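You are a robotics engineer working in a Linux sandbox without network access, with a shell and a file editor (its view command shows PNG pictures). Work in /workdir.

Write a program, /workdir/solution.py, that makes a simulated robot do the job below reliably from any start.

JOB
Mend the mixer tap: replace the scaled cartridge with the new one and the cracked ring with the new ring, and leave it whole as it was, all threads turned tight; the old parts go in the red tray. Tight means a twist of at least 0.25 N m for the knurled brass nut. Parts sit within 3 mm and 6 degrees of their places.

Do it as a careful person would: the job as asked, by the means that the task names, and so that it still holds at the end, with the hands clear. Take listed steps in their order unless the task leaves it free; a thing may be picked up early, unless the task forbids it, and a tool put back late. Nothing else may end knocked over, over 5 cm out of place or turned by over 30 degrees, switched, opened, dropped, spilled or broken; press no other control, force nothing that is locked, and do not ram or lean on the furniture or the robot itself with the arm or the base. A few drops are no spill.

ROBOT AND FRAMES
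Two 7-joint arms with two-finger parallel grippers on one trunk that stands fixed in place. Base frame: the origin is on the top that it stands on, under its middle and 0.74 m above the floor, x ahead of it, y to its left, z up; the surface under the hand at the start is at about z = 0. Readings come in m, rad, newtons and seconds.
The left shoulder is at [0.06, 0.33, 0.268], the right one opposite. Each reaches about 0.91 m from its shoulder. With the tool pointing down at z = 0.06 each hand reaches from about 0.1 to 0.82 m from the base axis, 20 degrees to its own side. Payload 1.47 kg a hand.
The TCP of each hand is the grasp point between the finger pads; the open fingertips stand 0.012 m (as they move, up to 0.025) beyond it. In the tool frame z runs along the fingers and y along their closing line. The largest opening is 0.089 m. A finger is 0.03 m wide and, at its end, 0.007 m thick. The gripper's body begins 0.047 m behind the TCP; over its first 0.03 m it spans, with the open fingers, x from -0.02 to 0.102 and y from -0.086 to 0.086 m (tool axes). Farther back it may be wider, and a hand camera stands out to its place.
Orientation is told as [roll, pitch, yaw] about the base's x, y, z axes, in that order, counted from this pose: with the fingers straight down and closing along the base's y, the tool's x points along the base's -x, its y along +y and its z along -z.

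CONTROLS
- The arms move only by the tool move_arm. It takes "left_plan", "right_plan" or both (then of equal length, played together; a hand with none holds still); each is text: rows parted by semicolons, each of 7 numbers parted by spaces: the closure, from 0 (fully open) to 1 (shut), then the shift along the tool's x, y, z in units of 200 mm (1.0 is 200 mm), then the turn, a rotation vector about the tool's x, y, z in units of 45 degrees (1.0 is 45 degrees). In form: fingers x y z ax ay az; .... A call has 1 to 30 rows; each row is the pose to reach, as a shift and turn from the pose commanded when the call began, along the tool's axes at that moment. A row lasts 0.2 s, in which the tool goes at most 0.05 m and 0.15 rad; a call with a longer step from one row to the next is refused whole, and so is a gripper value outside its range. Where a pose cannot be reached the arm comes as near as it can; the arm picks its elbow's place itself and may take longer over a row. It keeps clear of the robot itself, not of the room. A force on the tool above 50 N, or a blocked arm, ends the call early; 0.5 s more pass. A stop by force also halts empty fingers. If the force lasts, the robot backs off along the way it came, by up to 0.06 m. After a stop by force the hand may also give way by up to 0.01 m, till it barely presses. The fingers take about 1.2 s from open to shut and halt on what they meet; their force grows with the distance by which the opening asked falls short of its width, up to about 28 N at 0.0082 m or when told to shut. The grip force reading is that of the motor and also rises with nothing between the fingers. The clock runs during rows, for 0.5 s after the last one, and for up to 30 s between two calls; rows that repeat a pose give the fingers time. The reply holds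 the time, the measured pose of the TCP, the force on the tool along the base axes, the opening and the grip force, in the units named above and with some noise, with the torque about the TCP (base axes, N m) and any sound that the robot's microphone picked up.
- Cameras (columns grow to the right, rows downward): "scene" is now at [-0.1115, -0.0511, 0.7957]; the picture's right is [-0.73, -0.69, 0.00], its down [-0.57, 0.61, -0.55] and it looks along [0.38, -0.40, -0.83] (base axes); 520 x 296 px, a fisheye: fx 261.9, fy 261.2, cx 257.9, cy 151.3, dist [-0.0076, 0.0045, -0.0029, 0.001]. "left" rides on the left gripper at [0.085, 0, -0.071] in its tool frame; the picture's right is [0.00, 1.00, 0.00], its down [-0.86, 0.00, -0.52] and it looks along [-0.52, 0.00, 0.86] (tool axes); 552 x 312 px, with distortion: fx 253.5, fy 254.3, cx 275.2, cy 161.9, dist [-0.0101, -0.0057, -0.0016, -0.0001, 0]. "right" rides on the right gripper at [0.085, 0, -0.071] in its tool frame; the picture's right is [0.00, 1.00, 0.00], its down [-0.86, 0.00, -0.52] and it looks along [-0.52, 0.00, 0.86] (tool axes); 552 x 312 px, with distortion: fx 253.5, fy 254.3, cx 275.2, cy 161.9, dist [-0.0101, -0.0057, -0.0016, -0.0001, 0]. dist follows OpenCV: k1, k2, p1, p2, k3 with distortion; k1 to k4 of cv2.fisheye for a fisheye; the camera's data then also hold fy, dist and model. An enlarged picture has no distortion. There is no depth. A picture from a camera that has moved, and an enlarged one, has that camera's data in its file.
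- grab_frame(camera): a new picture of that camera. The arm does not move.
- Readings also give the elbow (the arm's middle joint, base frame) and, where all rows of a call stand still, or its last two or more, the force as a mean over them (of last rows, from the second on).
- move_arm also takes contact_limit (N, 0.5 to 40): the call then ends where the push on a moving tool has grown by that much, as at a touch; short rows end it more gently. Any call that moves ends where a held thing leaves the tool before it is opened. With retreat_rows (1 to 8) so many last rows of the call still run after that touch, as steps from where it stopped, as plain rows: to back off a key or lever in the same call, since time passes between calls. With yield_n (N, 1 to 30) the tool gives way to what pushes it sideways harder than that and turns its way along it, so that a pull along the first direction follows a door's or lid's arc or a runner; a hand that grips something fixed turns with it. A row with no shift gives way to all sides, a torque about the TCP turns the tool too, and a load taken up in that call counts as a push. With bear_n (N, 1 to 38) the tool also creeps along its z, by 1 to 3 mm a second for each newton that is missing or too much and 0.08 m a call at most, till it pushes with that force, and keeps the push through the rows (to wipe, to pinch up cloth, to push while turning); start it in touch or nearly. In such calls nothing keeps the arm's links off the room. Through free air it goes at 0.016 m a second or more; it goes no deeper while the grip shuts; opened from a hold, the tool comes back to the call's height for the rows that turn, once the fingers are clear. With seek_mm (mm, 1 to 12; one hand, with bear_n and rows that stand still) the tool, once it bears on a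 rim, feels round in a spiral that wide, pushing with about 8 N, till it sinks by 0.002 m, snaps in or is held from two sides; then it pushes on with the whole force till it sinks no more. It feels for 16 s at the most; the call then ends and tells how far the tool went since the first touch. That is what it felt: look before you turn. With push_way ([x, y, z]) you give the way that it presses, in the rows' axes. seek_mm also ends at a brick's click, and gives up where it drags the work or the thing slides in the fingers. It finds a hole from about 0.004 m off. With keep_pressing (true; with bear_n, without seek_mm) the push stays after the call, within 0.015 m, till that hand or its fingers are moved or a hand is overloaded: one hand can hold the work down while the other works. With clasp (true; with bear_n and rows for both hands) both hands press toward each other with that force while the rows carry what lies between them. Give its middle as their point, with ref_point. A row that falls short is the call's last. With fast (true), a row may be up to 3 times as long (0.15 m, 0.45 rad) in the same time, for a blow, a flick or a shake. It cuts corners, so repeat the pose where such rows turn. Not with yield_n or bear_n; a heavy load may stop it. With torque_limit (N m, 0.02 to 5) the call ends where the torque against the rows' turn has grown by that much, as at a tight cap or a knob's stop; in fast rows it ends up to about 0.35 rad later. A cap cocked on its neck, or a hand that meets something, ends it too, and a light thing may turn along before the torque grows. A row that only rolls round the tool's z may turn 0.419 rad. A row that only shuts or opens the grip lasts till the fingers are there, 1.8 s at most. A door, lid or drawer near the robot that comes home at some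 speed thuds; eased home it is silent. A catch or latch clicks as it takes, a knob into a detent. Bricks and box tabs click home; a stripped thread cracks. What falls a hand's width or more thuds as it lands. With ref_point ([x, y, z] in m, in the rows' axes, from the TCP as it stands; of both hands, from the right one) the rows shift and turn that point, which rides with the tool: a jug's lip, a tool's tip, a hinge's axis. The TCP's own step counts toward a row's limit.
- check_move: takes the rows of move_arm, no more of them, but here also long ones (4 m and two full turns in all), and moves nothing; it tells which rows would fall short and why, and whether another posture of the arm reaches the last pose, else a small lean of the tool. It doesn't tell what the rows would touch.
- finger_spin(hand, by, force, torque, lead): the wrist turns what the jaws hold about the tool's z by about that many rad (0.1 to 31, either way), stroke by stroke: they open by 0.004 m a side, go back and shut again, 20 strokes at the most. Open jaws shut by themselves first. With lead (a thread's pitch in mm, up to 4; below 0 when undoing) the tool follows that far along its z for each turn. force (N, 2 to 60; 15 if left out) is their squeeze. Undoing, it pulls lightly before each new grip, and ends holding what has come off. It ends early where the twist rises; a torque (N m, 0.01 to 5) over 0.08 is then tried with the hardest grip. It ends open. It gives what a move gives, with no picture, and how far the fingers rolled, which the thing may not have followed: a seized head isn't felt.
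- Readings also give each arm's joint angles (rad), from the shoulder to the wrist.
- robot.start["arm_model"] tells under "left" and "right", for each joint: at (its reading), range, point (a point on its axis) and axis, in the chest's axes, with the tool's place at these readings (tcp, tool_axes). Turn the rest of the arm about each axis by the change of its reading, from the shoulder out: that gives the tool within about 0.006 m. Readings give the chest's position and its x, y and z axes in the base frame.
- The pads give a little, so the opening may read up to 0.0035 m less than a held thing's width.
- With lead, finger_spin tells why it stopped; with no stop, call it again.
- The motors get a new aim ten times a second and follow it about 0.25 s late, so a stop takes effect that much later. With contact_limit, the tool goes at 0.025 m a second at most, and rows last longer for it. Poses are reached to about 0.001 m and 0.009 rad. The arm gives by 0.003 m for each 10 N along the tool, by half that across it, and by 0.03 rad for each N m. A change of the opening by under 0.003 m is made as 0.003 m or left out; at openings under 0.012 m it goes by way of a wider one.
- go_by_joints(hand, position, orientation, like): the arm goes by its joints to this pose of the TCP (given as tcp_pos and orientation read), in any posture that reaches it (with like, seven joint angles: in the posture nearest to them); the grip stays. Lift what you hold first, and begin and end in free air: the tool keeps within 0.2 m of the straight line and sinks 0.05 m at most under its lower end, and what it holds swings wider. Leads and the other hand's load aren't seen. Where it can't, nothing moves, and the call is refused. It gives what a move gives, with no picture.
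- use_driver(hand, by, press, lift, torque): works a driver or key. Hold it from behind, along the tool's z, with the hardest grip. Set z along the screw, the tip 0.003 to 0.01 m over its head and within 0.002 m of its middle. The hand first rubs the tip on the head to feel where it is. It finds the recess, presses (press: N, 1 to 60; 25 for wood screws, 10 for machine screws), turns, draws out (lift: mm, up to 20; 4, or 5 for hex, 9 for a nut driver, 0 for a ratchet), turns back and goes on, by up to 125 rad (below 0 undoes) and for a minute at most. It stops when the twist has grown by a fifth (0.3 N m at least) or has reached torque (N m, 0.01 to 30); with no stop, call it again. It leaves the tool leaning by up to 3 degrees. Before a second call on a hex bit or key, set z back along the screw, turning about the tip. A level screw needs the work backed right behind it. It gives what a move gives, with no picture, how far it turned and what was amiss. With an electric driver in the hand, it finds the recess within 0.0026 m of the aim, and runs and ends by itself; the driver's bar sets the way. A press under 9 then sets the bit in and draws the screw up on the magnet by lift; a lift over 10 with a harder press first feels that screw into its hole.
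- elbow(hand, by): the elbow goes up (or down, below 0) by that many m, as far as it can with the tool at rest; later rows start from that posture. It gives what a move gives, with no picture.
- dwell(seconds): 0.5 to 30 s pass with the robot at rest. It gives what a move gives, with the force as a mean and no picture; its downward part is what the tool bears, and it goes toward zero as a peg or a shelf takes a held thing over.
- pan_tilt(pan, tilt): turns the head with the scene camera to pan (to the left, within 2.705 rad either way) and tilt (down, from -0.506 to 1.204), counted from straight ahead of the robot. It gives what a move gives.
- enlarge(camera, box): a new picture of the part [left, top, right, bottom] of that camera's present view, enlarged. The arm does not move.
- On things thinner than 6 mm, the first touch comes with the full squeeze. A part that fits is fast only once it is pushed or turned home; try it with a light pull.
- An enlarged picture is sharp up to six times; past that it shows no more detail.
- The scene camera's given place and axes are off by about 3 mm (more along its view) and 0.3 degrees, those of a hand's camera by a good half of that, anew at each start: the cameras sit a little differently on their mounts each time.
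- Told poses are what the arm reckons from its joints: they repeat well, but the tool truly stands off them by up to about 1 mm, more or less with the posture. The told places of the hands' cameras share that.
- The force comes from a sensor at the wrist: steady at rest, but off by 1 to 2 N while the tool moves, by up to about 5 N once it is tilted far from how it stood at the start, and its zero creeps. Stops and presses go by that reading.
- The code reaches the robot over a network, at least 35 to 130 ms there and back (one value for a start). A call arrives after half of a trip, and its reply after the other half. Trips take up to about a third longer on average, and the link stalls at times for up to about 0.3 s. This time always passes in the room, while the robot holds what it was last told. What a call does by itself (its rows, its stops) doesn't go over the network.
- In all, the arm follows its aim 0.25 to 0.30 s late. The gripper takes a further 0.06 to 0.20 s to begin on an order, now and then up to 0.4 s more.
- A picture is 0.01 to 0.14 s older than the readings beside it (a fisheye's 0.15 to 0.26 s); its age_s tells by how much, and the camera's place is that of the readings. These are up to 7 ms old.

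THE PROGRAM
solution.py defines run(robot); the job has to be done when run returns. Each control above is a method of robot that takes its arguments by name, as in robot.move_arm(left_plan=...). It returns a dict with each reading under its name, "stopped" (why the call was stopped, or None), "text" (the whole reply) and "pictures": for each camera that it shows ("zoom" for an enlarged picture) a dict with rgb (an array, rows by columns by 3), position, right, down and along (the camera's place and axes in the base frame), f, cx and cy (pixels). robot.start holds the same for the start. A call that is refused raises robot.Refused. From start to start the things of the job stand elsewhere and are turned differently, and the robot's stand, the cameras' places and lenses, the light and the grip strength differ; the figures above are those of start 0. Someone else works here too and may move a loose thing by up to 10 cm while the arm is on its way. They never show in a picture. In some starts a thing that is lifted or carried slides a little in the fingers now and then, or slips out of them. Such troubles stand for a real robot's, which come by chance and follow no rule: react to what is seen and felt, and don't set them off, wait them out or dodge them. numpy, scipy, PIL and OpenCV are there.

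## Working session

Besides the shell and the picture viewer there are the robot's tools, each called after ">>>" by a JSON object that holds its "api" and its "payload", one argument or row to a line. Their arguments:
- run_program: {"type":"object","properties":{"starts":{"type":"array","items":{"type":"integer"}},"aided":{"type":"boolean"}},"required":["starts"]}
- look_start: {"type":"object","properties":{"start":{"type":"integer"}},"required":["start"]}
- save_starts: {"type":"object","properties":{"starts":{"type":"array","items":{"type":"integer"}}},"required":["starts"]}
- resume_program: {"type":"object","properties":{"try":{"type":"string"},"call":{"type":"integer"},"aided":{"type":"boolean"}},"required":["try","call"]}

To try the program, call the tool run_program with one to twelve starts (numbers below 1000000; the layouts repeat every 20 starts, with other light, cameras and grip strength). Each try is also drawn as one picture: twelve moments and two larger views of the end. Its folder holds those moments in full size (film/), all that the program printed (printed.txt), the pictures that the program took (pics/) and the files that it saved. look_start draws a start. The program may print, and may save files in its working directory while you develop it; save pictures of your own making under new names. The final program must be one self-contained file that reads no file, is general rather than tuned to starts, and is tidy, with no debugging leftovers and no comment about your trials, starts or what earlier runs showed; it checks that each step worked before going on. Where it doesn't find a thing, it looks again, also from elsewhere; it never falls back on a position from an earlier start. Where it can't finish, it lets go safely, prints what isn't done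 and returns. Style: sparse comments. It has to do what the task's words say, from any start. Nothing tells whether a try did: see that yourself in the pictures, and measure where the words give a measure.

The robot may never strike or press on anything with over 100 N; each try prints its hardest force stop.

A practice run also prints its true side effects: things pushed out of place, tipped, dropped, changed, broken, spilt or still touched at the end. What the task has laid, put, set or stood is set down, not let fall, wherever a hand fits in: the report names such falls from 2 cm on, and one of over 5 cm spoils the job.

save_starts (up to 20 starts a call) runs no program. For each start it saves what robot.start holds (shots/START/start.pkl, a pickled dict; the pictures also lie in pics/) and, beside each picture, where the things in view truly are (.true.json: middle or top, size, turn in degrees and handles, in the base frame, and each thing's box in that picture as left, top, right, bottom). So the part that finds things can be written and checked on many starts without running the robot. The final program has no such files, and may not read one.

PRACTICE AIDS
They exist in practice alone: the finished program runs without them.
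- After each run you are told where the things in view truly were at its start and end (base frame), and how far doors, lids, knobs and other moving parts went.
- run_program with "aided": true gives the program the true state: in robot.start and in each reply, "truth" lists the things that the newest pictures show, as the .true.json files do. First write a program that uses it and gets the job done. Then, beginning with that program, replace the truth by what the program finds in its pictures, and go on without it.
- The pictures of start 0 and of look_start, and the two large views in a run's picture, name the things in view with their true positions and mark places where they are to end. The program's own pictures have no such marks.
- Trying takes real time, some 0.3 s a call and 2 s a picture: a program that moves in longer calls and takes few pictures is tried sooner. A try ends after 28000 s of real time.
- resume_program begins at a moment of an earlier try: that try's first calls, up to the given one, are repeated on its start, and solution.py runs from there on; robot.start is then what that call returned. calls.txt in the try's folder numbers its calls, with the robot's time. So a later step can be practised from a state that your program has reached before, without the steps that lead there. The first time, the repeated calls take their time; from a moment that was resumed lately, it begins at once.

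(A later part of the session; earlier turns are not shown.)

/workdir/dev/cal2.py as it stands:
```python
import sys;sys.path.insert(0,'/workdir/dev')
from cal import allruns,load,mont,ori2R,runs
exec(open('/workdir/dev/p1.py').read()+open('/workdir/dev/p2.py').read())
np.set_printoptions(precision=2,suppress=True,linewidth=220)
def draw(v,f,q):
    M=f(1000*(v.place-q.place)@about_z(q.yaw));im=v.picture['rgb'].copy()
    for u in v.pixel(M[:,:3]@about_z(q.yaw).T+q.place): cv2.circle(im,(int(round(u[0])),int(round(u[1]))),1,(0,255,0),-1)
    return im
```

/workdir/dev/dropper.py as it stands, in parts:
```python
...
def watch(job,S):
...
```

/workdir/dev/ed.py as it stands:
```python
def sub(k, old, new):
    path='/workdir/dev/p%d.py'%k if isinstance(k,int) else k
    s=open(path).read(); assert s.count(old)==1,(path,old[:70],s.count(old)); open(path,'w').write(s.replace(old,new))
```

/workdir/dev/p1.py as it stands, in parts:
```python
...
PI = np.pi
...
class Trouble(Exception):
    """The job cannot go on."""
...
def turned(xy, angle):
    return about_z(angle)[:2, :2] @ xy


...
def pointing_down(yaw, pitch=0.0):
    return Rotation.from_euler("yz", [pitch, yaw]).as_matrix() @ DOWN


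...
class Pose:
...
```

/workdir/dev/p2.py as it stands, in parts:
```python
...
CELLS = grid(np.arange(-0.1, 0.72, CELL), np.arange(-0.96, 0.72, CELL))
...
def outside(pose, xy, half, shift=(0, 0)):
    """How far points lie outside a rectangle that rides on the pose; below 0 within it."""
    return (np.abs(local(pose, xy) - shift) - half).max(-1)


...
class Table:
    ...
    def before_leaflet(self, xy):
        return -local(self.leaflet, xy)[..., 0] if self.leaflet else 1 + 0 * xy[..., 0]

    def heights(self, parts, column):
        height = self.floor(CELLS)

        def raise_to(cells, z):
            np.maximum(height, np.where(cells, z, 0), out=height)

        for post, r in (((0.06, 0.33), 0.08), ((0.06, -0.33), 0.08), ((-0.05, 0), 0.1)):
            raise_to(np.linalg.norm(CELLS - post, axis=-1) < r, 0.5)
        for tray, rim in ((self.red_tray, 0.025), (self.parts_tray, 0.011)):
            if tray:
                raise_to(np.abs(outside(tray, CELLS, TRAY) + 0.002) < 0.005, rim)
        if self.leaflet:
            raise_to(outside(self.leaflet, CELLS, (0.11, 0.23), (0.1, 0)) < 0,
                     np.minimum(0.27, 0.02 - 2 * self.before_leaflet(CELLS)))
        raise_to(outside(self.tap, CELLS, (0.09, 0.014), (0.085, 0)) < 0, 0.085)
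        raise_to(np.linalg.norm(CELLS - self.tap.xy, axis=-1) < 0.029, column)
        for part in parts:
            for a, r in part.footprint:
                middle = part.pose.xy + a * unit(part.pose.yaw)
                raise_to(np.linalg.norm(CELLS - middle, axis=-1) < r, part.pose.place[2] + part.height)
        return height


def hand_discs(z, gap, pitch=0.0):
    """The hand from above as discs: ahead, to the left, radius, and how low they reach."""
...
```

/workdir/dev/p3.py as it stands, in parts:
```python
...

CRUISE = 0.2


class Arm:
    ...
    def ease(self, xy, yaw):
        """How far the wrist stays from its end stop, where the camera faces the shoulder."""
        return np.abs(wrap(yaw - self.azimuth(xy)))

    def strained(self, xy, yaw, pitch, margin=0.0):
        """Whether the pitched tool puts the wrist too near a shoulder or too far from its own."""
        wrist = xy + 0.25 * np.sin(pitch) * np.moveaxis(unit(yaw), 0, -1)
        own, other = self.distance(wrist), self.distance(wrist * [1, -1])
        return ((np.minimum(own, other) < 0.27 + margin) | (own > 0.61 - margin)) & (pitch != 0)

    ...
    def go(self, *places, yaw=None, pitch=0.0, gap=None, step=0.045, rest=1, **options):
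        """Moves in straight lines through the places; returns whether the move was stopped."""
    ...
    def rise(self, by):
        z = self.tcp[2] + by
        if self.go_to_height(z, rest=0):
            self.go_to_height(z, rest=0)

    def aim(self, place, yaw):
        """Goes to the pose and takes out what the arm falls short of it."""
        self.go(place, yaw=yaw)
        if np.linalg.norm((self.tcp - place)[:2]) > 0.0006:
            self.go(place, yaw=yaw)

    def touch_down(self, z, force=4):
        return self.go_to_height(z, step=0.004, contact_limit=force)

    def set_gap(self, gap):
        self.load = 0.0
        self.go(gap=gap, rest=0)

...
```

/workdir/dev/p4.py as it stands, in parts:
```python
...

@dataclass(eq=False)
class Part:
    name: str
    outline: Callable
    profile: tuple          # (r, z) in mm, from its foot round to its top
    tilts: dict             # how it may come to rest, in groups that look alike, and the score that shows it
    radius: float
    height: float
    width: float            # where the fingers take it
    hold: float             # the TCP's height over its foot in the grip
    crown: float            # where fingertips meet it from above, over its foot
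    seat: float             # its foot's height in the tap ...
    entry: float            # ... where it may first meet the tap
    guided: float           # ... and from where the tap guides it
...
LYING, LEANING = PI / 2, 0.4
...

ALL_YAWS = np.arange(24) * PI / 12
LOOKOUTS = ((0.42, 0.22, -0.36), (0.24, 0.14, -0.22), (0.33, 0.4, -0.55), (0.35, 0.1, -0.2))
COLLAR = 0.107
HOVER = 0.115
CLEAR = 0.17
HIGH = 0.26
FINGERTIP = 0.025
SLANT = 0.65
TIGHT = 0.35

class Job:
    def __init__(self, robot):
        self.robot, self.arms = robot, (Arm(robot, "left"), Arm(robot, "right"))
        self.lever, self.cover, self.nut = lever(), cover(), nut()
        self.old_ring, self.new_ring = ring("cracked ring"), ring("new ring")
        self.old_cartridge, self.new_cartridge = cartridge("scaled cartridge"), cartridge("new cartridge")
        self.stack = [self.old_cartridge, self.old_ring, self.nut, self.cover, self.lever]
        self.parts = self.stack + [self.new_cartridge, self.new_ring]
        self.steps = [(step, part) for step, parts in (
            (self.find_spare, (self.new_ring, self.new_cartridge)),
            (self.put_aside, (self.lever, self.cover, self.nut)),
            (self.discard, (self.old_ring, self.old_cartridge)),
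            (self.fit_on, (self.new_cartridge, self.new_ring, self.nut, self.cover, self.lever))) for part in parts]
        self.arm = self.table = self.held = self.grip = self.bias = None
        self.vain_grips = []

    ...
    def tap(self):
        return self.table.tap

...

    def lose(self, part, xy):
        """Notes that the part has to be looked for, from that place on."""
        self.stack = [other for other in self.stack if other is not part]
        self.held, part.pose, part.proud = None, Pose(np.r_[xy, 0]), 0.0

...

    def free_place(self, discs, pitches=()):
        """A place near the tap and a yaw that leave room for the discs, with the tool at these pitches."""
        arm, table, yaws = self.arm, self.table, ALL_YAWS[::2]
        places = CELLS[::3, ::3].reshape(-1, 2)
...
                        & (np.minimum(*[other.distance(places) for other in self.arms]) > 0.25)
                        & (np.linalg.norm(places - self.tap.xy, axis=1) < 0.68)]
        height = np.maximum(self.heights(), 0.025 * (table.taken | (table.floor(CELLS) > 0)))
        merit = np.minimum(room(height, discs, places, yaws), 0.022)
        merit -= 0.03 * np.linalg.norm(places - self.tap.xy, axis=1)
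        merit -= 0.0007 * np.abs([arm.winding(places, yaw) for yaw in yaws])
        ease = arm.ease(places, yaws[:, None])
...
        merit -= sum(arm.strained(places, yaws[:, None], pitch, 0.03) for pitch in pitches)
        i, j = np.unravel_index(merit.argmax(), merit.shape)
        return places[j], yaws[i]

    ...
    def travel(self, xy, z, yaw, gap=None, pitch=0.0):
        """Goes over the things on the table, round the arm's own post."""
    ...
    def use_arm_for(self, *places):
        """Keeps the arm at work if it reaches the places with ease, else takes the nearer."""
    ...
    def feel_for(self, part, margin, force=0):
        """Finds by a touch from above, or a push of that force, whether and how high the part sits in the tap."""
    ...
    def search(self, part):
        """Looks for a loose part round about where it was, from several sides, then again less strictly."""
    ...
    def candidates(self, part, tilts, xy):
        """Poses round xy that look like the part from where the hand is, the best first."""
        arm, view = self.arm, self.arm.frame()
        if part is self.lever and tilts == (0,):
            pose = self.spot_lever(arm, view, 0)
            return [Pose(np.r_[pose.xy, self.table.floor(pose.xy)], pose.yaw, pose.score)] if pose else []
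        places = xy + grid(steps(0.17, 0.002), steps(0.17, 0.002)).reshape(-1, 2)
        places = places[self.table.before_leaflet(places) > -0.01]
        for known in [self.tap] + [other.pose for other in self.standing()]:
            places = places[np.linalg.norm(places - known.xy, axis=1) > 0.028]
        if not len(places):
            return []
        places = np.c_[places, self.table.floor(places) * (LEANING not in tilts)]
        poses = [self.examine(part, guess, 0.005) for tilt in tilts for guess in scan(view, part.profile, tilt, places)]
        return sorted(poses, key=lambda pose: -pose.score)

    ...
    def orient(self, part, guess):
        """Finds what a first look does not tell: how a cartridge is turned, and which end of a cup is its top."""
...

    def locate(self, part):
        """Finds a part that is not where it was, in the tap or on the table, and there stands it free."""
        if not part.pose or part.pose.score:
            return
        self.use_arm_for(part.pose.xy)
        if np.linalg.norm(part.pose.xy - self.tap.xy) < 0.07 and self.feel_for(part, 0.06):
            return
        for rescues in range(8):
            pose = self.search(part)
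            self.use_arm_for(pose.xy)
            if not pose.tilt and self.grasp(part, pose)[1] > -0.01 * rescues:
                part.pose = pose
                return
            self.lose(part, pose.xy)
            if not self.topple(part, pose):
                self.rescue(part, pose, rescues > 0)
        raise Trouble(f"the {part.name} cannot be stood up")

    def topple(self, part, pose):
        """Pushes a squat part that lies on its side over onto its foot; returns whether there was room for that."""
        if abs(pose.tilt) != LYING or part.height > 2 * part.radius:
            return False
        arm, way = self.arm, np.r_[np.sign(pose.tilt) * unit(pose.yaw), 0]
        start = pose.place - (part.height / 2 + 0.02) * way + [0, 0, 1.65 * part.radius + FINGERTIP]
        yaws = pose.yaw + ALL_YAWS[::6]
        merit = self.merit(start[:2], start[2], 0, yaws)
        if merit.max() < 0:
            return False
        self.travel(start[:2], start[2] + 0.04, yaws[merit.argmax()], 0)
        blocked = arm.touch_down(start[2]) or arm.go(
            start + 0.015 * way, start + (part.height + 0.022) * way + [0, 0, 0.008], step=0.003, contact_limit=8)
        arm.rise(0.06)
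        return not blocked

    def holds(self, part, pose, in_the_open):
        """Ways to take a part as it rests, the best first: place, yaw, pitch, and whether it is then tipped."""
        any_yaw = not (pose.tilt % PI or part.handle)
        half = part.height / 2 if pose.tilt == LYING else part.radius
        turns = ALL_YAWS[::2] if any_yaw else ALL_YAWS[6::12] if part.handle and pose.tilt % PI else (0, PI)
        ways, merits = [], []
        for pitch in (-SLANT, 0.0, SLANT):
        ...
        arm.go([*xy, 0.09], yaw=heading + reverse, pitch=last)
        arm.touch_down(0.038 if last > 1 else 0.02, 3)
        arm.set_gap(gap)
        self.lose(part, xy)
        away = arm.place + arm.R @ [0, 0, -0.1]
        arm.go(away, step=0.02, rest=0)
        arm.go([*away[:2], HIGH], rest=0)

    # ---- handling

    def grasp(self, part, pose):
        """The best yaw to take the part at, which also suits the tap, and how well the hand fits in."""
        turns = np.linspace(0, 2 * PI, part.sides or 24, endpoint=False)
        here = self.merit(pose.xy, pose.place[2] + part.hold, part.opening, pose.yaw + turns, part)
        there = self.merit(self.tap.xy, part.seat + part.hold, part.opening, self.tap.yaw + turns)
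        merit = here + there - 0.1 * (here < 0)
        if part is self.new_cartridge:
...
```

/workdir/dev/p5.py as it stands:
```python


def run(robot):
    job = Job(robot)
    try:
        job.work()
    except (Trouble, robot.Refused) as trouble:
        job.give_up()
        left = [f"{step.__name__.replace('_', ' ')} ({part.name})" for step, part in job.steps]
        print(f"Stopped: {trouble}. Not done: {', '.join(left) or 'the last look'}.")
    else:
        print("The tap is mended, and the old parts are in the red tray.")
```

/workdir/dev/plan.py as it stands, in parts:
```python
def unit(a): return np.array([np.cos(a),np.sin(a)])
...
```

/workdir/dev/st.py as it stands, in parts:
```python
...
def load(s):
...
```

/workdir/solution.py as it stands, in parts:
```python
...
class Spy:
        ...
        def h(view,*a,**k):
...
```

```bash
cd /workdir/dev; python3 - <<'E'
from ed import sub
sub(2,'''    discs = [(-0.07, 0, 0.04, 0.04), (0, 0, 0.075, 0.1)]
''','''    discs = [(0, 0, 0.05, 0.1), (0, 0, 0.07, 0.2), (0, 0, 0.08, 0.3)] if pitch else [(0, 0, 0.075, 0.1)]
    discs += [(-0.07, 0, 0.04, 0.04)]
''')
sub(2,'''    if pitch:
        discs += [(0, 0, 0.07, 0.2), (0, 0, 0.08, 0.3)]
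''','')
E
python3 st.py
```

```text
0 r -0.013 r -0.011 r 0.022
1 l 0.021 l 0.018 l 0.021 r 0.021 r 0.021 r 0.020
2 l 0.021 l 0.021 l 0.022 r 0.021 r 0.021 r 0.022
3 l 0.017 l 0.018 l 0.022 r 0.019 r 0.019 r 0.022
4 l 0.021 l 0.021 l 0.022 r 0.022 r 0.022 r 0.021
5 l 0.021 l 0.021 l 0.022 r 0.021 r 0.021 r 0.021
6 l 0.018 l 0.019 l 0.022 r 0.019 r 0.019 r 0.021
7 l 0.021 l 0.021 l 0.022 r 0.022 r 0.022 r 0.022
8 l 0.021 l 0.021 l 0.022 r 0.016 r 0.016 r 0.022
9 l 0.021 l 0.021 l 0.022 r 0.021 r 0.021 r 0.022
10 r 0.019 r 0.019 r 0.022
11 l 0.020 l 0.019 l 0.021 r 0.019 r 0.019 r 0.021
12 l 0.021 l 0.021 l 0.021 r 0.021 r 0.021 r 0.022
13 l 0.021 l 0.012 l 0.022 r 0.021 r 0.021 r 0.022
14 r 0.017 r 0.016 r 0.022
15 l 0.021 l 0.021 l 0.022 r 0.021 r 0.021 r 0.021
16 l 0.021 l 0.021 l 0.022 r 0.019 r 0.019 r 0.021
17 l 0.021 l 0.021 l 0.021 r 0.022 r 0.022 r 0.022
18 l 0.021 l 0.021 l 0.022 r 0.021 r 0.021 r 0.021
19 l 0.021 l 0.021 l 0.022 r 0.021 r 0.021 r 0.022
```

```bash
cd /workdir/dev; python3 - <<'E'
from ed import sub
s=open('p4.py').read()
a=s.index("    def locate(self, part):");b=s.index("    # ---- handling")
new='''    def locate(self, part):
        """Finds a part that is not where it was, in the tap or on the table, and there stands it free."""
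        if not part.pose or part.pose.score:
            return
        self.use_arm_for(part.pose.xy)
        if np.linalg.norm(part.pose.xy - self.tap.xy) < 0.11 and self.feel_for(part, 0.06):
            return
        for _ in range(8):
            pose = self.search(part)
            self.use_arm_for(pose.xy)
            if not pose.tilt and self.grasp(part, pose)[1] > 0:
                part.pose = pose
                return
            self.lose(part, pose.xy)
            if not (part is self.lever and abs(pose.tilt) == LYING and self.topple(part, pose)):
                self.rescue(part, pose)
        raise Trouble(f"the {part.name} cannot be stood up")

    # ---- standing fallen parts up

    def topple(self, part, pose):
        """Pushes a part that lies on its side over onto its foot; returns whether there was room for that."""
        arm, way = self.arm, np.r_[np.sign(pose.tilt) * unit(pose.yaw), 0]
        start = pose.place - (part.height / 2 + 0.02) * way + [0, 0, 1.65 * part.radius + FINGERTIP]
        yaws = pose.yaw + ALL_YAWS[::6]
        merit = self.merit(start[:2], start[2], 0, yaws)
        if merit.max() < 0 or self.failures(pose.xy) % 3 == 2:
            return False
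        self.failed_at.append(pose.xy)
        self.travel(start[:2], start[2] + 0.04, yaws[merit.argmax()], 0)
        blocked = arm.touch_down(start[2]) or arm.go(
            start + 0.015 * way, start + (part.height + 0.022) * way + [0, 0, 0.008], step=0.003, contact_limit=8)
        arm.rise(0.06)
        return not blocked

    def holds(self, part, pose):
        """Ways to take a part as it rests; first those from which the wrist can tip it toward upright."""
        lying, any_yaw = abs(pose.tilt) == LYING, not (pose.tilt % PI or part.handle)
        enough = {PI: 1.5, LYING: np.inf if part.handle else 1.25 if part.sides else 1.0}.get(pose.tilt, np.inf)
        half = part.height / 2 if lying else part.radius
        holds = []
        for pitch, turn in product((-SLANT, 0.0, SLANT), ALL_YAWS[::2]):
            if part.handle and abs(np.sin(turn + pose.tilt)) > 0.6:
                continue
            yaw, turn = pose.yaw + turn, 0 if any_yaw else turn
            last = np.clip(pitch + int(1.01 * np.cos(turn)) * (PI if part.handle else PI / 2), -SLANT, STEEP)
            tips = abs(last - pitch) > enough
            place = pose.place + [*tips * np.sign(pitch) * (0.029 - half) * unit(yaw), 0.03 if pitch else 0.026]
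            gap = 0.02 + max(2 * part.radius, lying * part.height * abs(np.sin(turn)))
            merit = self.merit(place[:2], place[2], gap, np.array([yaw]), part, pitch)[0]
            merit += (tips and merit > -0.008) - 0.01 * abs(np.sin(2 * turn)) - 0.005 * abs(pitch)
            if merit > -0.5:
                holds.append(Hold(place, yaw, turn, gap, pitch, last if tips else pitch, merit))
        return sorted(holds, key=lambda hold: -hold.merit)

    def seize(self, part, hold):
        """Feels its way in along the fingers and shuts them; returns whether they have the part."""
        arm, back = self.arm, pointing_down(hold.yaw, hold.pitch) @ [0, 0, -0.07]
        with suppress(Miss):
            self.travel((hold.place + back)[:2], HIGH, hold.yaw, hold.gap)
            arm.go(arm.place, yaw=hold.yaw, pitch=hold.pitch)
            arm.go(hold.place + back, hold.place, step=0.01, contact_limit=5)
            if np.linalg.norm(arm.tcp - hold.place) < 0.016:
                arm.set_gap(0)
                if 0.75 * min(2 * part.radius, part.height) < arm.gap < hold.gap - 0.018:
                    return True
                arm.set_gap(hold.gap)
            arm.back_off(0.07)
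        return False

    def rescue(self, part, pose):
        """Takes a part that has fallen over or is hemmed in, and puts it in the open, tipped toward upright."""
        arm, holds = self.arm, self.holds(part, pose)[2 * self.failures(pose.xy):]
        hold = next((hold for hold in holds[:4] if self.seize(part, hold)), None)
        if not hold:
            self.failed_at.append(pose.xy)
            return
        self.held, self.grip, arm.load = part, Pose(np.array([0, 0, -0.03])), arm.gap
        stances = (hold.turn, hold.last_pitch), (0, -SLANT * bool(pose.tilt))
        discs = [(*turned(disc[:2], turn), *disc[2:]) for turn, pitch in stances
                 for disc in hand_discs(0.03, hold.gap, pitch)]
        xy, yaw = self.free_place(discs + [(a, 0, 0.04, 0) for a in (-0.05, 0, 0.05)], stances)
        arm.back_off(0.035)
        self.travel(xy, HIGH, yaw + hold.turn, pitch=hold.pitch)
        arm.go([*xy, 0.15], yaw=yaw + hold.turn, pitch=hold.last_pitch)
        arm.touch_down(0.02, 3)
        arm.set_gap(hold.gap)
        self.lose(part, xy)
        arm.back_off(0.1)

'''
s=s[:a]+new+s[b:]
s=s.replace('vain_grips','failed_at')
open('p4.py','w').write(s)
sub(4,'''        if merit.max() < 0 or self.failures(pose.xy) % 3 == 2:
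            return False
        self.failed_at.append(pose.xy)
''','''        if merit.max() < 0:
            return False
''')
sub(4,'''            doubt = 0.07 * sum(np.linalg.norm(pose.xy - place) < 0.03 for place in self.failed_at)
            pose = pose.score > least + doubt and self.orient(part, pose)
''','''            pose = pose.score > least + 0.07 * self.failures(pose.xy) and self.orient(part, pose)
''')
sub(4,'''    def lose(self, part, xy):''','''    def failures(self, xy):
        """How often the fingers have shut in vain at that place."""
        return sum(np.linalg.norm(xy - place) < 0.03 for place in self.failed_at)

    def lose(self, part, xy):''')
sub(4,'''    def free_place(self, discs, pitches=()):
        """A place near the tap and a yaw that leave room for the discs, with the tool at these pitches."""''','''    def free_place(self, discs, stances=((0, 0),)):
        """A place near the tap and a yaw with room for the discs, where the tool can be turned and pitched so."""''')
sub(4,'''        ease = arm.ease(places, yaws[:, None])
        merit -= np.abs(ease - 1.7) > 0.6 if pitches else ease < 0.8
        merit -= sum(arm.strained(places, yaws[:, None], pitch, 0.03) for pitch in pitches)
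''','''        for turn, pitch in stances:
            tool = yaws[:, None] + turn
            merit -= (arm.ease(places, tool) < 0.8) | arm.strained(places, tool, pitch, 0.03)
''')
sub(4,'''        places = places[self.table.before_leaflet(places) > -0.01]
''','''        places = places[~self.table.under_leaflet(places, -0.02)]
''')
sub(4,"SLANT = 0.65\n","SLANT, STEEP = 0.65, 1.1\n")
sub(4,'''ALL_YAWS = np.arange''','''@dataclass
class Hold:
    """A way to take a fallen part; `turn` is the tool's yaw against the part's."""
    place: np.ndarray
    yaw: float
    turn: float
    gap: float
    pitch: float
    last_pitch: float
    merit: float


ALL_YAWS = np.arange''')
sub(2,'''    def heights(self, parts, column):''','''    def under_leaflet(self, xy, margin=0.0):
        return outside(self.leaflet, xy, (0.11, 0.23), (0.1, 0)) < margin if self.leaflet else xy[..., 0] > 1

    def heights(self, parts, column):''')
sub(2,'''        if self.leaflet:
            raise_to(outside(self.leaflet, CELLS, (0.11, 0.23), (0.1, 0)) < 0,
                     np.minimum(0.27, 0.02 - 2 * self.before_leaflet(CELLS)))
''','''        raise_to(self.under_leaflet(CELLS), np.minimum(0.27, 0.02 - 2 * self.before_leaflet(CELLS)))
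''')
sub(3,'''    def aim(self, place, yaw):''','''    def back_off(self, by):
        """Draws the hand back along its fingers, then straight up."""
        away = self.place + self.R @ [0, 0, -by]
        self.go(away, [*away[:2], HIGH], step=0.02, rest=0)

    def aim(self, place, yaw):''')
sub(3,"CRUISE = 0.2\n","HOVER, CLEAR, CRUISE, HIGH = 0.115, 0.17, 0.2, 0.26\n")
sub(4,"HOVER = 0.115\nCLEAR = 0.17\nHIGH = 0.26\n","")
E
grep -n "leaflet" p2.py p4.py
```

```text
p2.py:183:def find_leaflet(values):
p2.py:184:    """The middle of the leaflet's front edge, with yaw pointing to its back."""
p2.py:209:        self.leaflet = find_leaflet(printed)
p2.py:217:    def before_leaflet(self, xy):
p2.py:218:        return -local(self.leaflet, xy)[..., 0] if self.leaflet else 1 + 0 * xy[..., 0]
p2.py:220:    def under_leaflet(self, xy, margin=0.0):
p2.py:221:        return outside(self.leaflet, xy, (0.11, 0.23), (0.1, 0)) < margin if self.leaflet else xy[..., 0] > 1
p2.py:234:        raise_to(self.under_leaflet(CELLS), np.minimum(0.27, 0.02 - 2 * self.before_leaflet(CELLS)))
p4.py:170:        places = places[(places[:, 0] > 0.16) & (table.before_leaflet(places) > -0.08) & (arm.distance(places) < 0.59)
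p4.py:184:        """The nearest place that the hand can cruise to: within reach, between the trunk and the leaflet."""
p4.py:185:        arm, leaflet = self.arm, self.table.leaflet
p4.py:188:        return xy + min(0, self.table.before_leaflet(xy)) * unit(leaflet.yaw) if leaflet else xy
p4.py:382:        places = places[~self.table.under_leaflet(places, -0.02)]
```

```bash
cd /workdir; cat > dev/fin <<'E'
#!/bin/bash
cd /workdir; cat dev/p1.py dev/p2.py dev/p3.py dev/p4.py dev/p5.py > solution.py; python3 -c "import solution" && rm -rf __pycache__; wc -l solution.py
E
chmod +x dev/fin; dev/fin; cd dev; cat > st2.py <<'E'
from st import *
import time
job=load(1);job.arm=job.arms[1]
for part,tilt in ((job.lever,PI),(job.lever,LYING),(job.lever,0),(job.nut,LYING),(job.nut,PI),(job.new_cartridge,LYING),(job.cover,LEANING)):
    t=time.time();H=job.holds(part,Pose(np.array([0.36,0.0,0]),2.5,1,tilt))
    print(part.name,round(tilt,2),'%.1fs'%(time.time()-t),len(H),[(round(h.turn,1),h.pitch,round(float(h.last_pitch),2),round(h.merit,3)) for h in H[:4]])
E
python3 st2.py | sed 's/np.float64//g'
```

```text
1519 solution.py
lever 3.14 0.7s 18 [((3.1), 0.0, 0.0, (0.003)), ((3.7), 0.0, 0.0, (-0.002)), ((0.5), 0.65, 0.65, (-0.007)), ((0.0), 0.0, 0.0, (-0.009))]
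lever 1.57 0.7s 15 [((1.6), 0.65, 0.65, (-0.002)), ((1.6), 0.0, 0.0, (-0.006)), ((4.2), 0.0, 0.0, (-0.009)), ((1.0), 0.65, 0.65, (-0.011))]
lever 0 0.7s 18 [((3.1), 0.0, 0.0, (0.003)), ((3.7), 0.0, 0.0, (-0.002)), ((0.5), 0.65, 0.65, (-0.007)), ((0.0), 0.0, 0.0, (-0.009))]
nut 1.57 1.4s 33 [((3.1), 0.0, 0.0, (0.003)), ((1.6), 0.65, 0.65, (-0.002)), ((3.7), 0.0, 0.0, (-0.002)), ((1.6), 0.0, 0.0, (-0.006))]
nut 3.14 1.4s 33 [(0, 0.0, 0.0, (0.006)), (0, 0.0, 0.0, (0.003)), (0, 0.65, 0.65, (0.002)), (0, 0.0, 0.0, (-0.001))]
new cartridge 1.57 1.3s 33 [((3.1), 0.0, 0.0, (0.003)), ((3.7), 0.0, 0.0, (-0.002)), ((1.6), 0.65, 0.65, (-0.003)), ((1.6), 0.0, 0.0, (-0.006))]
cover 0.4 1.3s 33 [((3.1), 0.0, 0.0, (0.003)), ((1.6), 0.65, 0.65, (-0.002)), ((3.7), 0.0, 0.0, (-0.002)), ((1.6), 0.0, 0.0, (-0.006))]
```

>>> {"api": "run_program", "payload": {
  "starts": [40,41,42,43,44,45]
}}

```text
start 40: the program ran to its end; ended at 640 s after 328 calls; force stops 0; side effects: none; picture: runs/029_start40/film.png
truly, at the start (base frame, m): mixer tap body middle [0.233, -0.371, 0.054], turned -100.0 degrees; new cartridge middle [0.262, -0.045, 0.037], turned -109.0 degrees; new ring middle [0.241, -0.112, 0.008], turned -109.0 degrees; chrome cover middle [0.244, -0.31, 0.113], turned -100.0 degrees; chrome lever middle [0.238, -0.344, 0.147], turned -100.0 degrees; scrap tray top [0.299, -0.698, 0.004], turned -53.0 degrees; leaflet middle [0.468, -0.294, 0.133], turned -86.0 degrees; parts tray middle [0.252, -0.079, 0.006], turned -109.0 degrees
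truly, at the end (base frame, m): mixer tap body middle [0.233, -0.371, 0.054], turned -100.0 degrees; new cartridge middle [0.265, -0.046, 0.037], turned -108.0 degrees; new ring middle [0.404, 0.011, 0.004], turned -161.0 degrees; chrome cover middle [0.244, -0.31, 0.113], turned -100.0 degrees; chrome lever middle [0.238, -0.344, 0.147], turned -100.0 degrees; scrap tray top [0.299, -0.698, 0.004], turned -53.0 degrees; leaflet middle [0.468, -0.294, 0.133], turned -86.0 degrees; red tray middle [0.299, -0.698, 0.013], turned -53.0 degrees
Stopped: the new ring cannot be stood up. Not done: find spare (new ring), find spare (new cartridge), put aside (lever), put aside (cover), put aside (nut), discard (cracked ring), discard (scaled cartridge), fit on (new cartridge), fit on (new ring), fit on (nut), fit on (cover), fit on (lever).

start 41: the program ran to its end; ended at 611 s after 345 calls; force stops 0; side effects: none; picture: runs/029_start41/film.png
truly, at the start (base frame, m): mixer tap body middle [0.219, 0.055, 0.054], turned -74.0 degrees; new cartridge middle [0.279, 0.34, 0.037], turned -82.0 degrees; new ring middle [0.291, 0.271, 0.008], turned -82.0 degrees; chrome cover middle [0.202, 0.114, 0.113], turned -74.0 degrees; chrome lever middle [0.212, 0.08, 0.147], turned -74.0 degrees; scrap tray top [0.266, -0.251, 0.004], turned -85.0 degrees; leaflet middle [0.514, 0.026, 0.133], turned -82.0 degrees; red tray middle [0.266, -0.251, 0.013], turned -85.0 degrees; parts tray middle [0.286, 0.306, 0.006], turned -82.0 degrees
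truly, at the end (base frame, m): mixer tap body middle [0.219, 0.056, 0.054], turned -75.0 degrees; new cartridge middle [0.201, 0.116, 0.111], turned -75.0 degrees; chrome cover middle [0.202, 0.116, 0.113], turned -76.0 degrees; chrome lever middle [0.211, 0.082, 0.147], turned -75.0 degrees; scaled cartridge middle [0.258, -0.211, 0.037], turned -90.0 degrees; cracked ring middle [0.267, -0.258, 0.008], turned -106.0 degrees; scrap tray top [0.266, -0.251, 0.004], turned -85.0 degrees; red towel middle [0.398, 0.691, 0.023], its own corners [[0.438, 0.72, 0.006], [0.444, 0.808, 0.015], [0.411, 0.677, 0.056], [0.32, 0.573, 0.001]], 20% lying open
The tap is mended, and the old parts are in the red tray.

start 42: the program ran to its end; ended at 642 s after 370 calls; force stops 0; side effects: none; picture: runs/029_start42/film.png
truly, at the start (base frame, m): mixer tap body middle [0.405, 0.065, 0.054], turned -126.0 degrees; new cartridge middle [0.407, 0.344, 0.037], turned -88.0 degrees; new ring middle [0.411, 0.274, 0.008], turned -88.0 degrees; chrome cover middle [0.441, 0.115, 0.113], turned -126.0 degrees; chrome lever middle [0.42, 0.087, 0.147], turned -126.0 degrees; scrap tray top [0.344, -0.27, 0.004], turned -76.0 degrees; parts tray middle [0.41, 0.309, 0.006], turned -88.0 degrees; leaflet middle [0.632, -0.025, 0.133], turned -89.0 degrees; red tray middle [0.344, -0.27, 0.013], turned -76.0 degrees
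truly, at the end (base frame, m): mixer tap body middle [0.404, 0.065, 0.054], turned -125.0 degrees; new cartridge middle [0.438, 0.117, 0.111], turned -126.0 degrees; chrome cover middle [0.44, 0.116, 0.113], turned -125.0 degrees; chrome lever middle [0.419, 0.087, 0.147], turned -126.0 degrees; scaled cartridge middle [0.333, -0.225, 0.037], turned -150.0 degrees; cracked ring middle [0.346, -0.273, 0.008], turned -75.0 degrees; scrap tray top [0.344, -0.27, 0.004], turned -76.0 degrees
The tap is mended, and the old parts are in the red tray.

start 43: the program ran to its end; ended at 692 s after 392 calls; force stops 0; side effects: none; picture: runs/029_start43/film.png
truly, at the start (base frame, m): mixer tap body middle [0.238, -0.255, 0.054], turned -133.0 degrees; new cartridge middle [0.335, 0.054, 0.037], turned -82.0 degrees; new ring middle [0.347, -0.015, 0.008], turned -82.0 degrees; chrome cover middle [0.28, -0.21, 0.113], turned -133.0 degrees; chrome lever middle [0.256, -0.235, 0.147], turned -133.0 degrees; scrap tray top [0.256, -0.561, 0.004], turned -97.0 degrees; leaflet middle [0.536, -0.15, 0.133], turned -89.0 degrees; parts tray middle [0.342, 0.02, 0.006], turned -82.0 degrees; red tray middle [0.256, -0.561, 0.013], turned -97.0 degrees
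truly, at the end (base frame, m): mixer tap body middle [0.237, -0.255, 0.054], turned -132.0 degrees; new cartridge middle [0.278, -0.208, 0.111], turned -132.0 degrees; new ring middle [0.28, -0.21, 0.116], turned 145.0 degrees; chrome cover middle [0.279, -0.209, 0.113], turned -57.0 degrees; chrome lever middle [0.256, -0.235, 0.147], turned -132.0 degrees; scaled cartridge middle [0.262, -0.517, 0.037], turned 150.0 degrees; cracked ring middle [0.255, -0.565, 0.008], turned 105.0 degrees; scrap tray top [0.256, -0.561, 0.004], turned -97.0 degrees; red tray middle [0.256, -0.561, 0.013], turned -97.0 degrees; red towel middle [0.399, 0.39, 0.023], its own corners [[0.438, 0.42, 0.006], [0.444, 0.507, 0.015], [0.411, 0.377, 0.056], [0.321, 0.273, 0.001]], 20% lying open
The tap is mended, and the old parts are in the red tray.

start 44: the program ran to its end; ended at 628 s after 351 calls; force stops 0; side effects: none; picture: runs/029_start44/film.png
truly, at the start (base frame, m): mixer tap body middle [0.23, -0.192, 0.054], turned -116.0 degrees; new cartridge middle [0.261, 0.148, 0.037], turned -86.0 degrees; new ring middle [0.268, 0.078, 0.008], turned -86.0 degrees; chrome cover middle [0.257, -0.137, 0.113], turned -116.0 degrees; chrome lever middle [0.242, -0.168, 0.147], turned -116.0 degrees; leaflet middle [0.473, -0.219, 0.133], turned -85.0 degrees; parts tray middle [0.265, 0.113, 0.006], turned -86.0 degrees; red tray middle [0.247, -0.453, 0.013], turned -101.0 degrees
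truly, at the end (base frame, m): mixer tap body middle [0.229, -0.192, 0.054], turned -115.0 degrees; new cartridge middle [0.254, -0.135, 0.111], turned -116.0 degrees; new ring middle [0.256, -0.136, 0.116], turned 158.0 degrees; chrome cover middle [0.256, -0.136, 0.113], turned -115.0 degrees; chrome lever middle [0.241, -0.168, 0.147], turned -115.0 degrees; scaled cartridge middle [0.257, -0.409, 0.037], turned 180.0 degrees; cracked ring middle [0.247, -0.456, 0.008], turned -120.0 degrees; scrap tray top [0.247, -0.453, 0.004], turned -101.0 degrees; red towel middle [0.348, 0.491, 0.023], its own corners [[0.388, 0.52, 0.006], [0.394, 0.608, 0.015], [0.361, 0.477, 0.056], [0.27, 0.373, 0.001]], 20% lying open; red tray middle [0.247, -0.453, 0.013], turned -101.0 degrees
The tap is mended, and the old parts are in the red tray.

start 45: the program ran to its end; ended at 735 s after 395 calls; force stops 0; side effects: none; picture: runs/029_start45/film.png
truly, at the start (base frame, m): mixer tap body middle [0.26, 0.007, 0.054], turned -74.0 degrees; new cartridge middle [0.387, 0.334, 0.037], turned -67.0 degrees; new ring middle [0.416, 0.27, 0.008], turned -67.0 degrees; chrome cover middle [0.243, 0.067, 0.113], turned -74.0 degrees; chrome lever middle [0.253, 0.033, 0.147], turned -74.0 degrees; scrap tray top [0.363, -0.3, 0.004], turned -99.0 degrees; leaflet middle [0.572, -0.102, 0.133], turned -86.0 degrees; red tray middle [0.363, -0.3, 0.013], turned -99.0 degrees; parts tray middle [0.402, 0.302, 0.006], turned -67.0 degrees
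truly, at the end (base frame, m): mixer tap body middle [0.258, 0.011, 0.054], turned -73.0 degrees; new cartridge middle [0.239, 0.069, 0.111], turned -73.0 degrees; chrome cover middle [0.241, 0.07, 0.113], turned -76.0 degrees; chrome lever middle [0.251, 0.037, 0.147], turned -73.0 degrees; scaled cartridge middle [0.355, -0.341, 0.037], turned -135.0 degrees; cracked ring middle [0.365, -0.295, 0.008], turned -60.0 degrees; scrap tray top [0.363, -0.3, 0.004], turned -99.0 degrees
The tap is mended, and the old parts are in the red tray.
```

```bash
cd /workdir; cat > dev/t8.py <<'E'
def tweak(job,S):
    watch(job,S)
    old=S.note
    def note(*a):
        old(*a)
        if S.n>75: raise RuntimeError('cap')
    S.note=note
E
dev/mk dev/dropper.py dev/t8.py; head -60 runs/029_start40/calls.txt | cut -c1-60 | awk '{printf "%s %s %s; ", $1,$2,$4}'; ls runs/029_start40/pics | wc -l
```

```text
1 1.3 move_arm; 2 2.1 move_arm; 3 6.8 move_arm; 4 9.2 move_arm; 5 9.3 grab_frame; 6 10.1 enlarge; 7 14.8 move_arm; 8 17.2 move_arm; 9 17.3 grab_frame; 10 18.1 enlarge; 11 19.9 move_arm; 12 20.0 grab_frame; 13 22.1 move_arm; 14 22.2 grab_frame; 15 26.4 move_arm; 16 31.1 move_arm; 17 32.3 move_arm; 18 34.4 move_arm; 19 34.5 enlarge; 20 37.1 move_arm; 21 38.6 move_arm; 22 38.7 enlarge; 23 41.4 move_arm; 24 42.8 move_arm; 25 42.9 enlarge; 26 45.6 move_arm; 27 47.0 move_arm; 28 47.1 enlarge; 29 49.5 move_arm; 30 50.8 move_arm; 31 50.9 enlarge; 32 54.1 move_arm; 33 55.3 move_arm; 34 55.5 grab_frame; 35 55.8 enlarge; 36 56.0 enlarge; 37 56.1 enlarge; 38 57.4 move_arm; 39 57.6 grab_frame; 40 60.3 enlarge; 41 60.5 enlarge; 42 60.8 enlarge; 43 63.7 move_arm; 44 65.0 move_arm; 45 65.1 enlarge; 46 69.4 move_arm; 47 70.8 move_arm; 48 71.9 move_arm; 49 82.3 move_arm; 50 84.1 move_arm; 51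 87.2 move_arm; 52 89.4 move_arm; 53 91.0 move_arm; 54 92.8 move_arm; 55 99.5 move_arm; 56 100.8 move_arm; 57 102.0 move_arm; 58 105.0 move_arm; 59 106.3 move_arm; 60 107.5 move_arm; 224
```

>>> {"api": "run_program", "payload": {
  "starts": [40],
  "aided": true
}}

```text
start 40: the program ran to its end; ended at 66 s after 45 calls; force stops 0; side effects: none; picture: runs/030_start40/film.png
truly, at the start (base frame, m): mixer tap body middle [0.233, -0.371, 0.054], turned -100.0 degrees; new cartridge middle [0.262, -0.045, 0.037], turned -109.0 degrees; new ring middle [0.241, -0.112, 0.008], turned -109.0 degrees; chrome cover middle [0.244, -0.31, 0.113], turned -100.0 degrees; chrome lever middle [0.238, -0.344, 0.147], turned -100.0 degrees; scrap tray top [0.299, -0.698, 0.004], turned -53.0 degrees; leaflet middle [0.468, -0.294, 0.133], turned -86.0 degrees; parts tray middle [0.252, -0.079, 0.006], turned -109.0 degrees
truly, at the end (base frame, m): mixer tap body middle [0.233, -0.371, 0.054], turned -100.0 degrees; new cartridge middle [0.262, -0.045, 0.037], turned -109.0 degrees; new ring middle [0.241, -0.112, 0.008], turned -109.0 degrees; chrome cover middle [0.244, -0.31, 0.113], turned -100.0 degrees; chrome lever middle [0.238, -0.344, 0.147], turned -100.0 degrees; scrap tray top [0.299, -0.698, 0.004], turned -53.0 degrees; parts tray middle [0.252, -0.079, 0.006], turned -109.0 degrees; leaflet middle [0.468, -0.294, 0.133], turned -86.0 degrees
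~~~~~~~~~~~~^^^^^^^^^^^^^^^^
  File "solution.py", line 1475, in persist
    return step(part)
  File "solution.py", line 1437, in find_spare
    self.locate(part)
    ~~~~~~~~~~~^^^^^^
  File "solution.py", line 1169, in locate
    self.rescue(part, pose)
    ~~~~~~~~~~~^^^^^^^^^^^^
TypeError: watch.<locals>.r2() missing 1 required positional argument: 'o'

real 47 sim 65.4 calls 45
```

```bash
cd /workdir; awk '/^[0-9]/{n=$1} n>=32' runs/030_start40/log.txt | grep -v "^[0-9]* pic" | cut -c1-170 | head -30; cat dev/shw.py | head -30; grep -n " pic " runs/030_start40/log.txt | tail -9
```

```text
32 54.1 find_spare/locate/search/look_out:new_ring/travel r   [0.2518, -0.0796, 0.1995] [0.005, 0.002, -2.231] F [0.0, -0.1, 0.1] M [0.02, 0.0, 0.01] g 0.0889 0
33 55.4 find_spare/locate/search/look_out:new_ring/travel r   [0.2515, -0.0804, 0.2355] [-0.002, 0.002, -2.227] F [-0.2, 0.0, 0.0] M [0.0, -0.02, 0.0] g 0.0889 0
       judge  (254.0 -52.0 4.0 y0.0 s0.34) -> (252.5 -54.2 4.0 y0.0 s0.27)
       judge  (236.0 -112.0 4.0 y0.0 s0.34) -> (235.2 -112.7 4.0 y0.0 s0.33)
       judge  (230.0 -30.0 4.0 y0.0 s0.07) -> (225.8 -31.1 4.0 y0.0 s0.03)
38 57.5 find_spare/locate/search/look_out:new_ring/travel r   [0.2514, -0.0805, 0.2353] [-0.002, 0.0, -2.225] F [-0.1, 0.0, -0.1] M [0.0, -0.01, 0.0] g 0.0889 0
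       judge  (254.0 -52.0 0.0 y55.4 s0.33 t22) -> (255.2 -53.6 0.0 y41.3 s0.29 t22)
       judge  (236.0 -110.0 0.0 y110.8 s0.33 t22) -> (236.9 -112.9 0.0 y129.1 s0.35 t22)
       judge  (228.0 -30.0 0.0 y27.7 s0.08 t22) -> (225.4 -33.3 0.0 y48.4 s0.03 t22)
43 64.2 find_spare/locate/search/look_out/confirm:new_ring/travel r   [0.2374, -0.113, 0.2355] [0.003, 0.0, -0.855] F [0.2, 0.0, 0.3] M [0.01, 0.04, 0.0] g 0.0889 0
44 65.4 find_spare/locate/search/look_out/confirm:new_ring/travel r   [0.2374, -0.1133, 0.1992] [0.002, 0.0, -0.857] F [-0.2, -0.2, 0.2] M [0.02, -0.02, 0.01] g 0.0889 0
       judge  (236.9 -112.9 0.0 y129.1 s0.35 t22) -> (242.1 -118.2 0.0 y135.1 s0.37 t22)
      45   found new ring in 14: rel[-189  -34] y135 t22 s0.36 | true rel[-195  -36] y-109 t0 z4
Traceback (most recent call last):
  File "solution.py", line 1614, in run
    try: job.work();print('finished')
         ~~~~~~~~^^
  File "solution.py", line 1486, in work
    self.persist(*self.steps[0])
    ~~~~~~~~~~~~^^^^^^^^^^^^^^^^
  File "solution.py", line 1475, in persist
    return step(part)
  File "solution.py", line 1437, in find_spare
    self.locate(part)
    ~~~~~~~~~~~^^^^^^
  File "solution.py", line 1169, in locate
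    self.rescue(part, pose)
    ~~~~~~~~~~~^^^^^^^^^^^^
TypeError: watch.<locals>.r2() missing 1 required positional argument: 'o'

import sys;sys.path.insert(0,'/workdir/dev')
from cal2 import *
def tile(d,w=420,h=300,ov=True):
    v=View(d['pic'],d['fix']);im=d['pic']['rgb'];k=min(w/im.shape[1],h/im.shape[0])
    im=cv2.resize(im,None,fx=k,fy=k,interpolation=cv2.INTER_AREA if k<1 else cv2.INTER_LINEAR)
    for j,(n,p,y,s) in enumerate(d.get('fits',[]) if ov else []):
        M=globals()[n](1000*(v.place-p)@about_z(y))
        for u in ((v.pixel(M[:,:3]@about_z(y).T+p)+.5)*k-.5)[::2]:
            if 0<=u[0]<im.shape[1]-1 and 0<=u[1]<im.shape[0]-1: im[int(round(u[1])),int(round(u[0]))]=[(255,0,0),(0,255,0),(255,255,0)][j%3]
    return im
if __name__=='__main__':
    ims=[];L=[]
    for a in sys.argv[1:]:
        r,sel=a.split(':',1);D=load(r)
        for i,d in enumerate(D):
            if (str(i) in sel.split(',') or (not sel[0].isdigit() and all(x in d['tag'] for x in sel.split('+')))): ims.append(tile(d));L.append('%s %d %s %s'%(r[-8:],i,d['tag'][-22:],' '.join('%.2f'%f[3] for f in d.get('fits',[]))))
    mont(ims[:12],3,labels=L);print(len(ims))
41:34 pic 14 find_spare/locate/search/look_out/candidates:new_ring right
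42:35 pic 15 find_spare/locate/search/look_out/candidates/examine:new_ring zoom
44:36 pic 16 find_spare/locate/search/look_out/candidates/examine:new_ring zoom
46:37 pic 17 find_spare/locate/search/look_out/candidates/examine:new_ring zoom
49:39 pic 18 find_spare/locate/search/look_out/candidates:new_ring right
50:40 pic 19 find_spare/locate/search/look_out/candidates/examine:new_ring zoom
52:41 pic 20 find_spare/locate/search/look_out/candidates/examine:new_ring zoom
54:42 pic 21 find_spare/locate/search/look_out/candidates/examine:new_ring zoom
58:45 pic 22 find_spare/locate/search/look_out/confirm/examine:new_ring zoom
```

```bash
cd /workdir; python3 dev/shw.py 030_start40:14,15,16,20,22; cat dev/js.py
```

```text
5
import sys,glob,pickle,collections
import numpy as np
NAMES={'lever':'chrome lever','cover':'chrome cover','nut':'knurled brass nut'}
R=collections.defaultdict(list)
for r in sorted(sum([glob.glob('/workdir/runs/%s_*'%p) for p in sys.argv[1:]],[])):
    try: D=pickle.load(open(r+'/data.pkl','rb'))
    except Exception: continue
    for d in D:
        if 'judge' not in d: continue
        prof,place,yaw,tilt,score,h=d['judge']
        name=[x for x in d['tag'].split('/') if ':' in x][0].split(':')[1].replace('_',' ')
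        t=d['truth'].get(NAMES.get(name,name))
        hit=False
        if t and 'centre' in t:
            dist=np.linalg.norm(np.array(t['centre'][:2])-place[:2]);hit=dist<(0.045 if name=='lever' else 0.015)
        kind=name.split()[-1]
        cls=lambda a:'up' if a<8 else 'inv' if a>170 else 'lie' if 75<a<105 else 'lean'
        tt=t['tilt'] if t else 0
        if kind=='ring' and tt>170: tt=0
        R[kind,cls(tt) if hit else 'decoy',cls(np.degrees(tilt)),'2' if 'confirm' in d['tag'] else '1'].append(score)
for k in sorted(R):
    v=np.sort(R[k])
    if k[1]=='decoy': print(k,len(v),'top',np.round(v[::-1][:8],2))
    else: print(k,len(v),np.round(np.percentile(v,[0,10,50,90,100]),2))
```

View /workdir/pics/m.png

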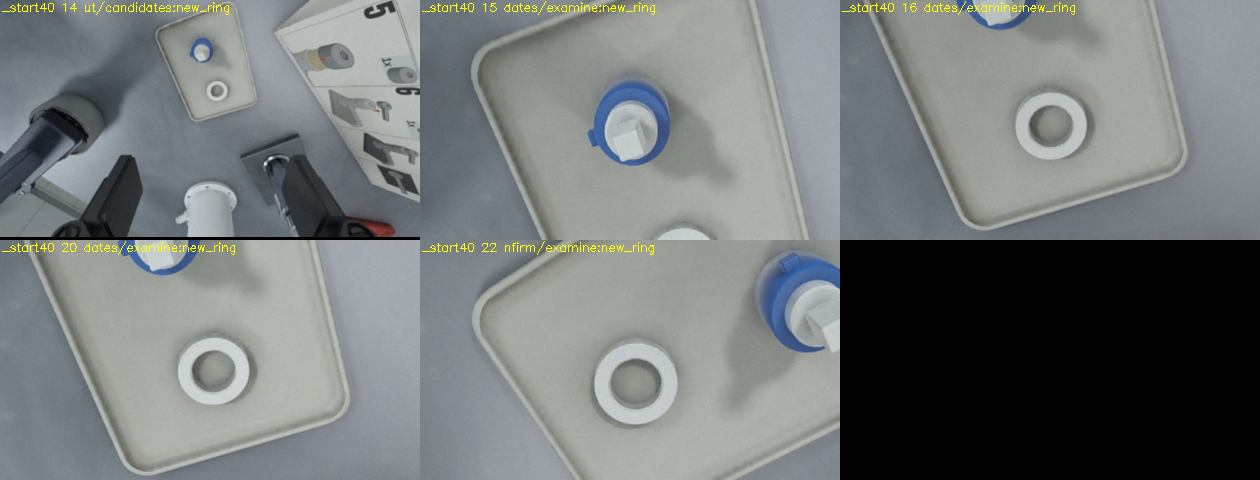

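```bash
cd /workdir; python3 dev/js.py 023 024 025 026 028 030 | grep -E "ring|cartridge"; grep "fix r" runs/030_start40/log.txt; awk '/^[0-9]/{n=$1} n>=15 && n<32' runs/030_start40/log.txt | grep find_dots | cut -c1-100
```

```text
('cartridge', 'decoy', 'lie', '1') 41 top [0.28 0.25 0.25 0.24 0.23 0.23 0.23 0.22]
('cartridge', 'decoy', 'lie', '2') 11 top [0.27 0.22 0.22 0.22 0.21 0.21 0.2  0.19]
('cartridge', 'decoy', 'up', '1') 102 top [0.25 0.23 0.19 0.17 0.14 0.14 0.13 0.13]
('cartridge', 'decoy', 'up', '2') 2 top [0.09 0.03]
('cartridge', 'lie', 'lie', '1') 15 [0.23 0.29 0.36 0.42 0.53]
('cartridge', 'lie', 'lie', '2') 15 [0.18 0.2  0.27 0.39 0.4 ]
('cartridge', 'lie', 'up', '1') 2 [0.02 0.03 0.06 0.1  0.11]
('cartridge', 'up', 'lie', '1') 4 [0.01 0.03 0.07 0.08 0.08]
('cartridge', 'up', 'up', '1') 28 [0.26 0.27 0.35 0.42 0.44]
('cartridge', 'up', 'up', '2') 28 [0.22 0.25 0.3  0.33 0.36]
('ring', 'decoy', 'lean', '1') 2 top [0.29 0.03]
('ring', 'decoy', 'up', '1') 58 top [0.37 0.32 0.32 0.31 0.3  0.3  0.29 0.29]
('ring', 'up', 'lean', '1') 1 [0.35 0.35 0.35 0.35 0.35]
('ring', 'up', 'lean', '2') 1 [0.37 0.37 0.37 0.37 0.37]
('ring', 'up', 'up', '1') 29 [0.33 0.55 0.6  0.69 0.72]
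('ring', 'up', 'up', '2') 28 [0.47 0.51 0.61 0.68 0.68]
fix right [-2.9  0.5 10.3 -3.3 -9.3 -5. ]
       find_dots  (244.8 -313.9 133.0 y-100.1 s0.00) -> (235.9 -306.6 133.0 y93.9 s1.00)
       find_dots  (244.8 -313.9 133.0 y-100.1 s0.00) -> (240.6 -311.7 133.0 y-100.1 s1.00)
       find_dots  (244.8 -313.9 133.0 y-100.1 s0.00) -> (243.6 -313.6 133.0 y-100.4 s1.00)
       find_dots  (244.8 -313.9 133.0 y-100.1 s0.00) -> (247.5 -310.6 133.0 y-100.2 s1.00)
       find_dots  (244.8 -313.9 133.0 y-100.1 s0.00) -> (245.5 -307.2 133.0 y-99.5 s1.00)
```

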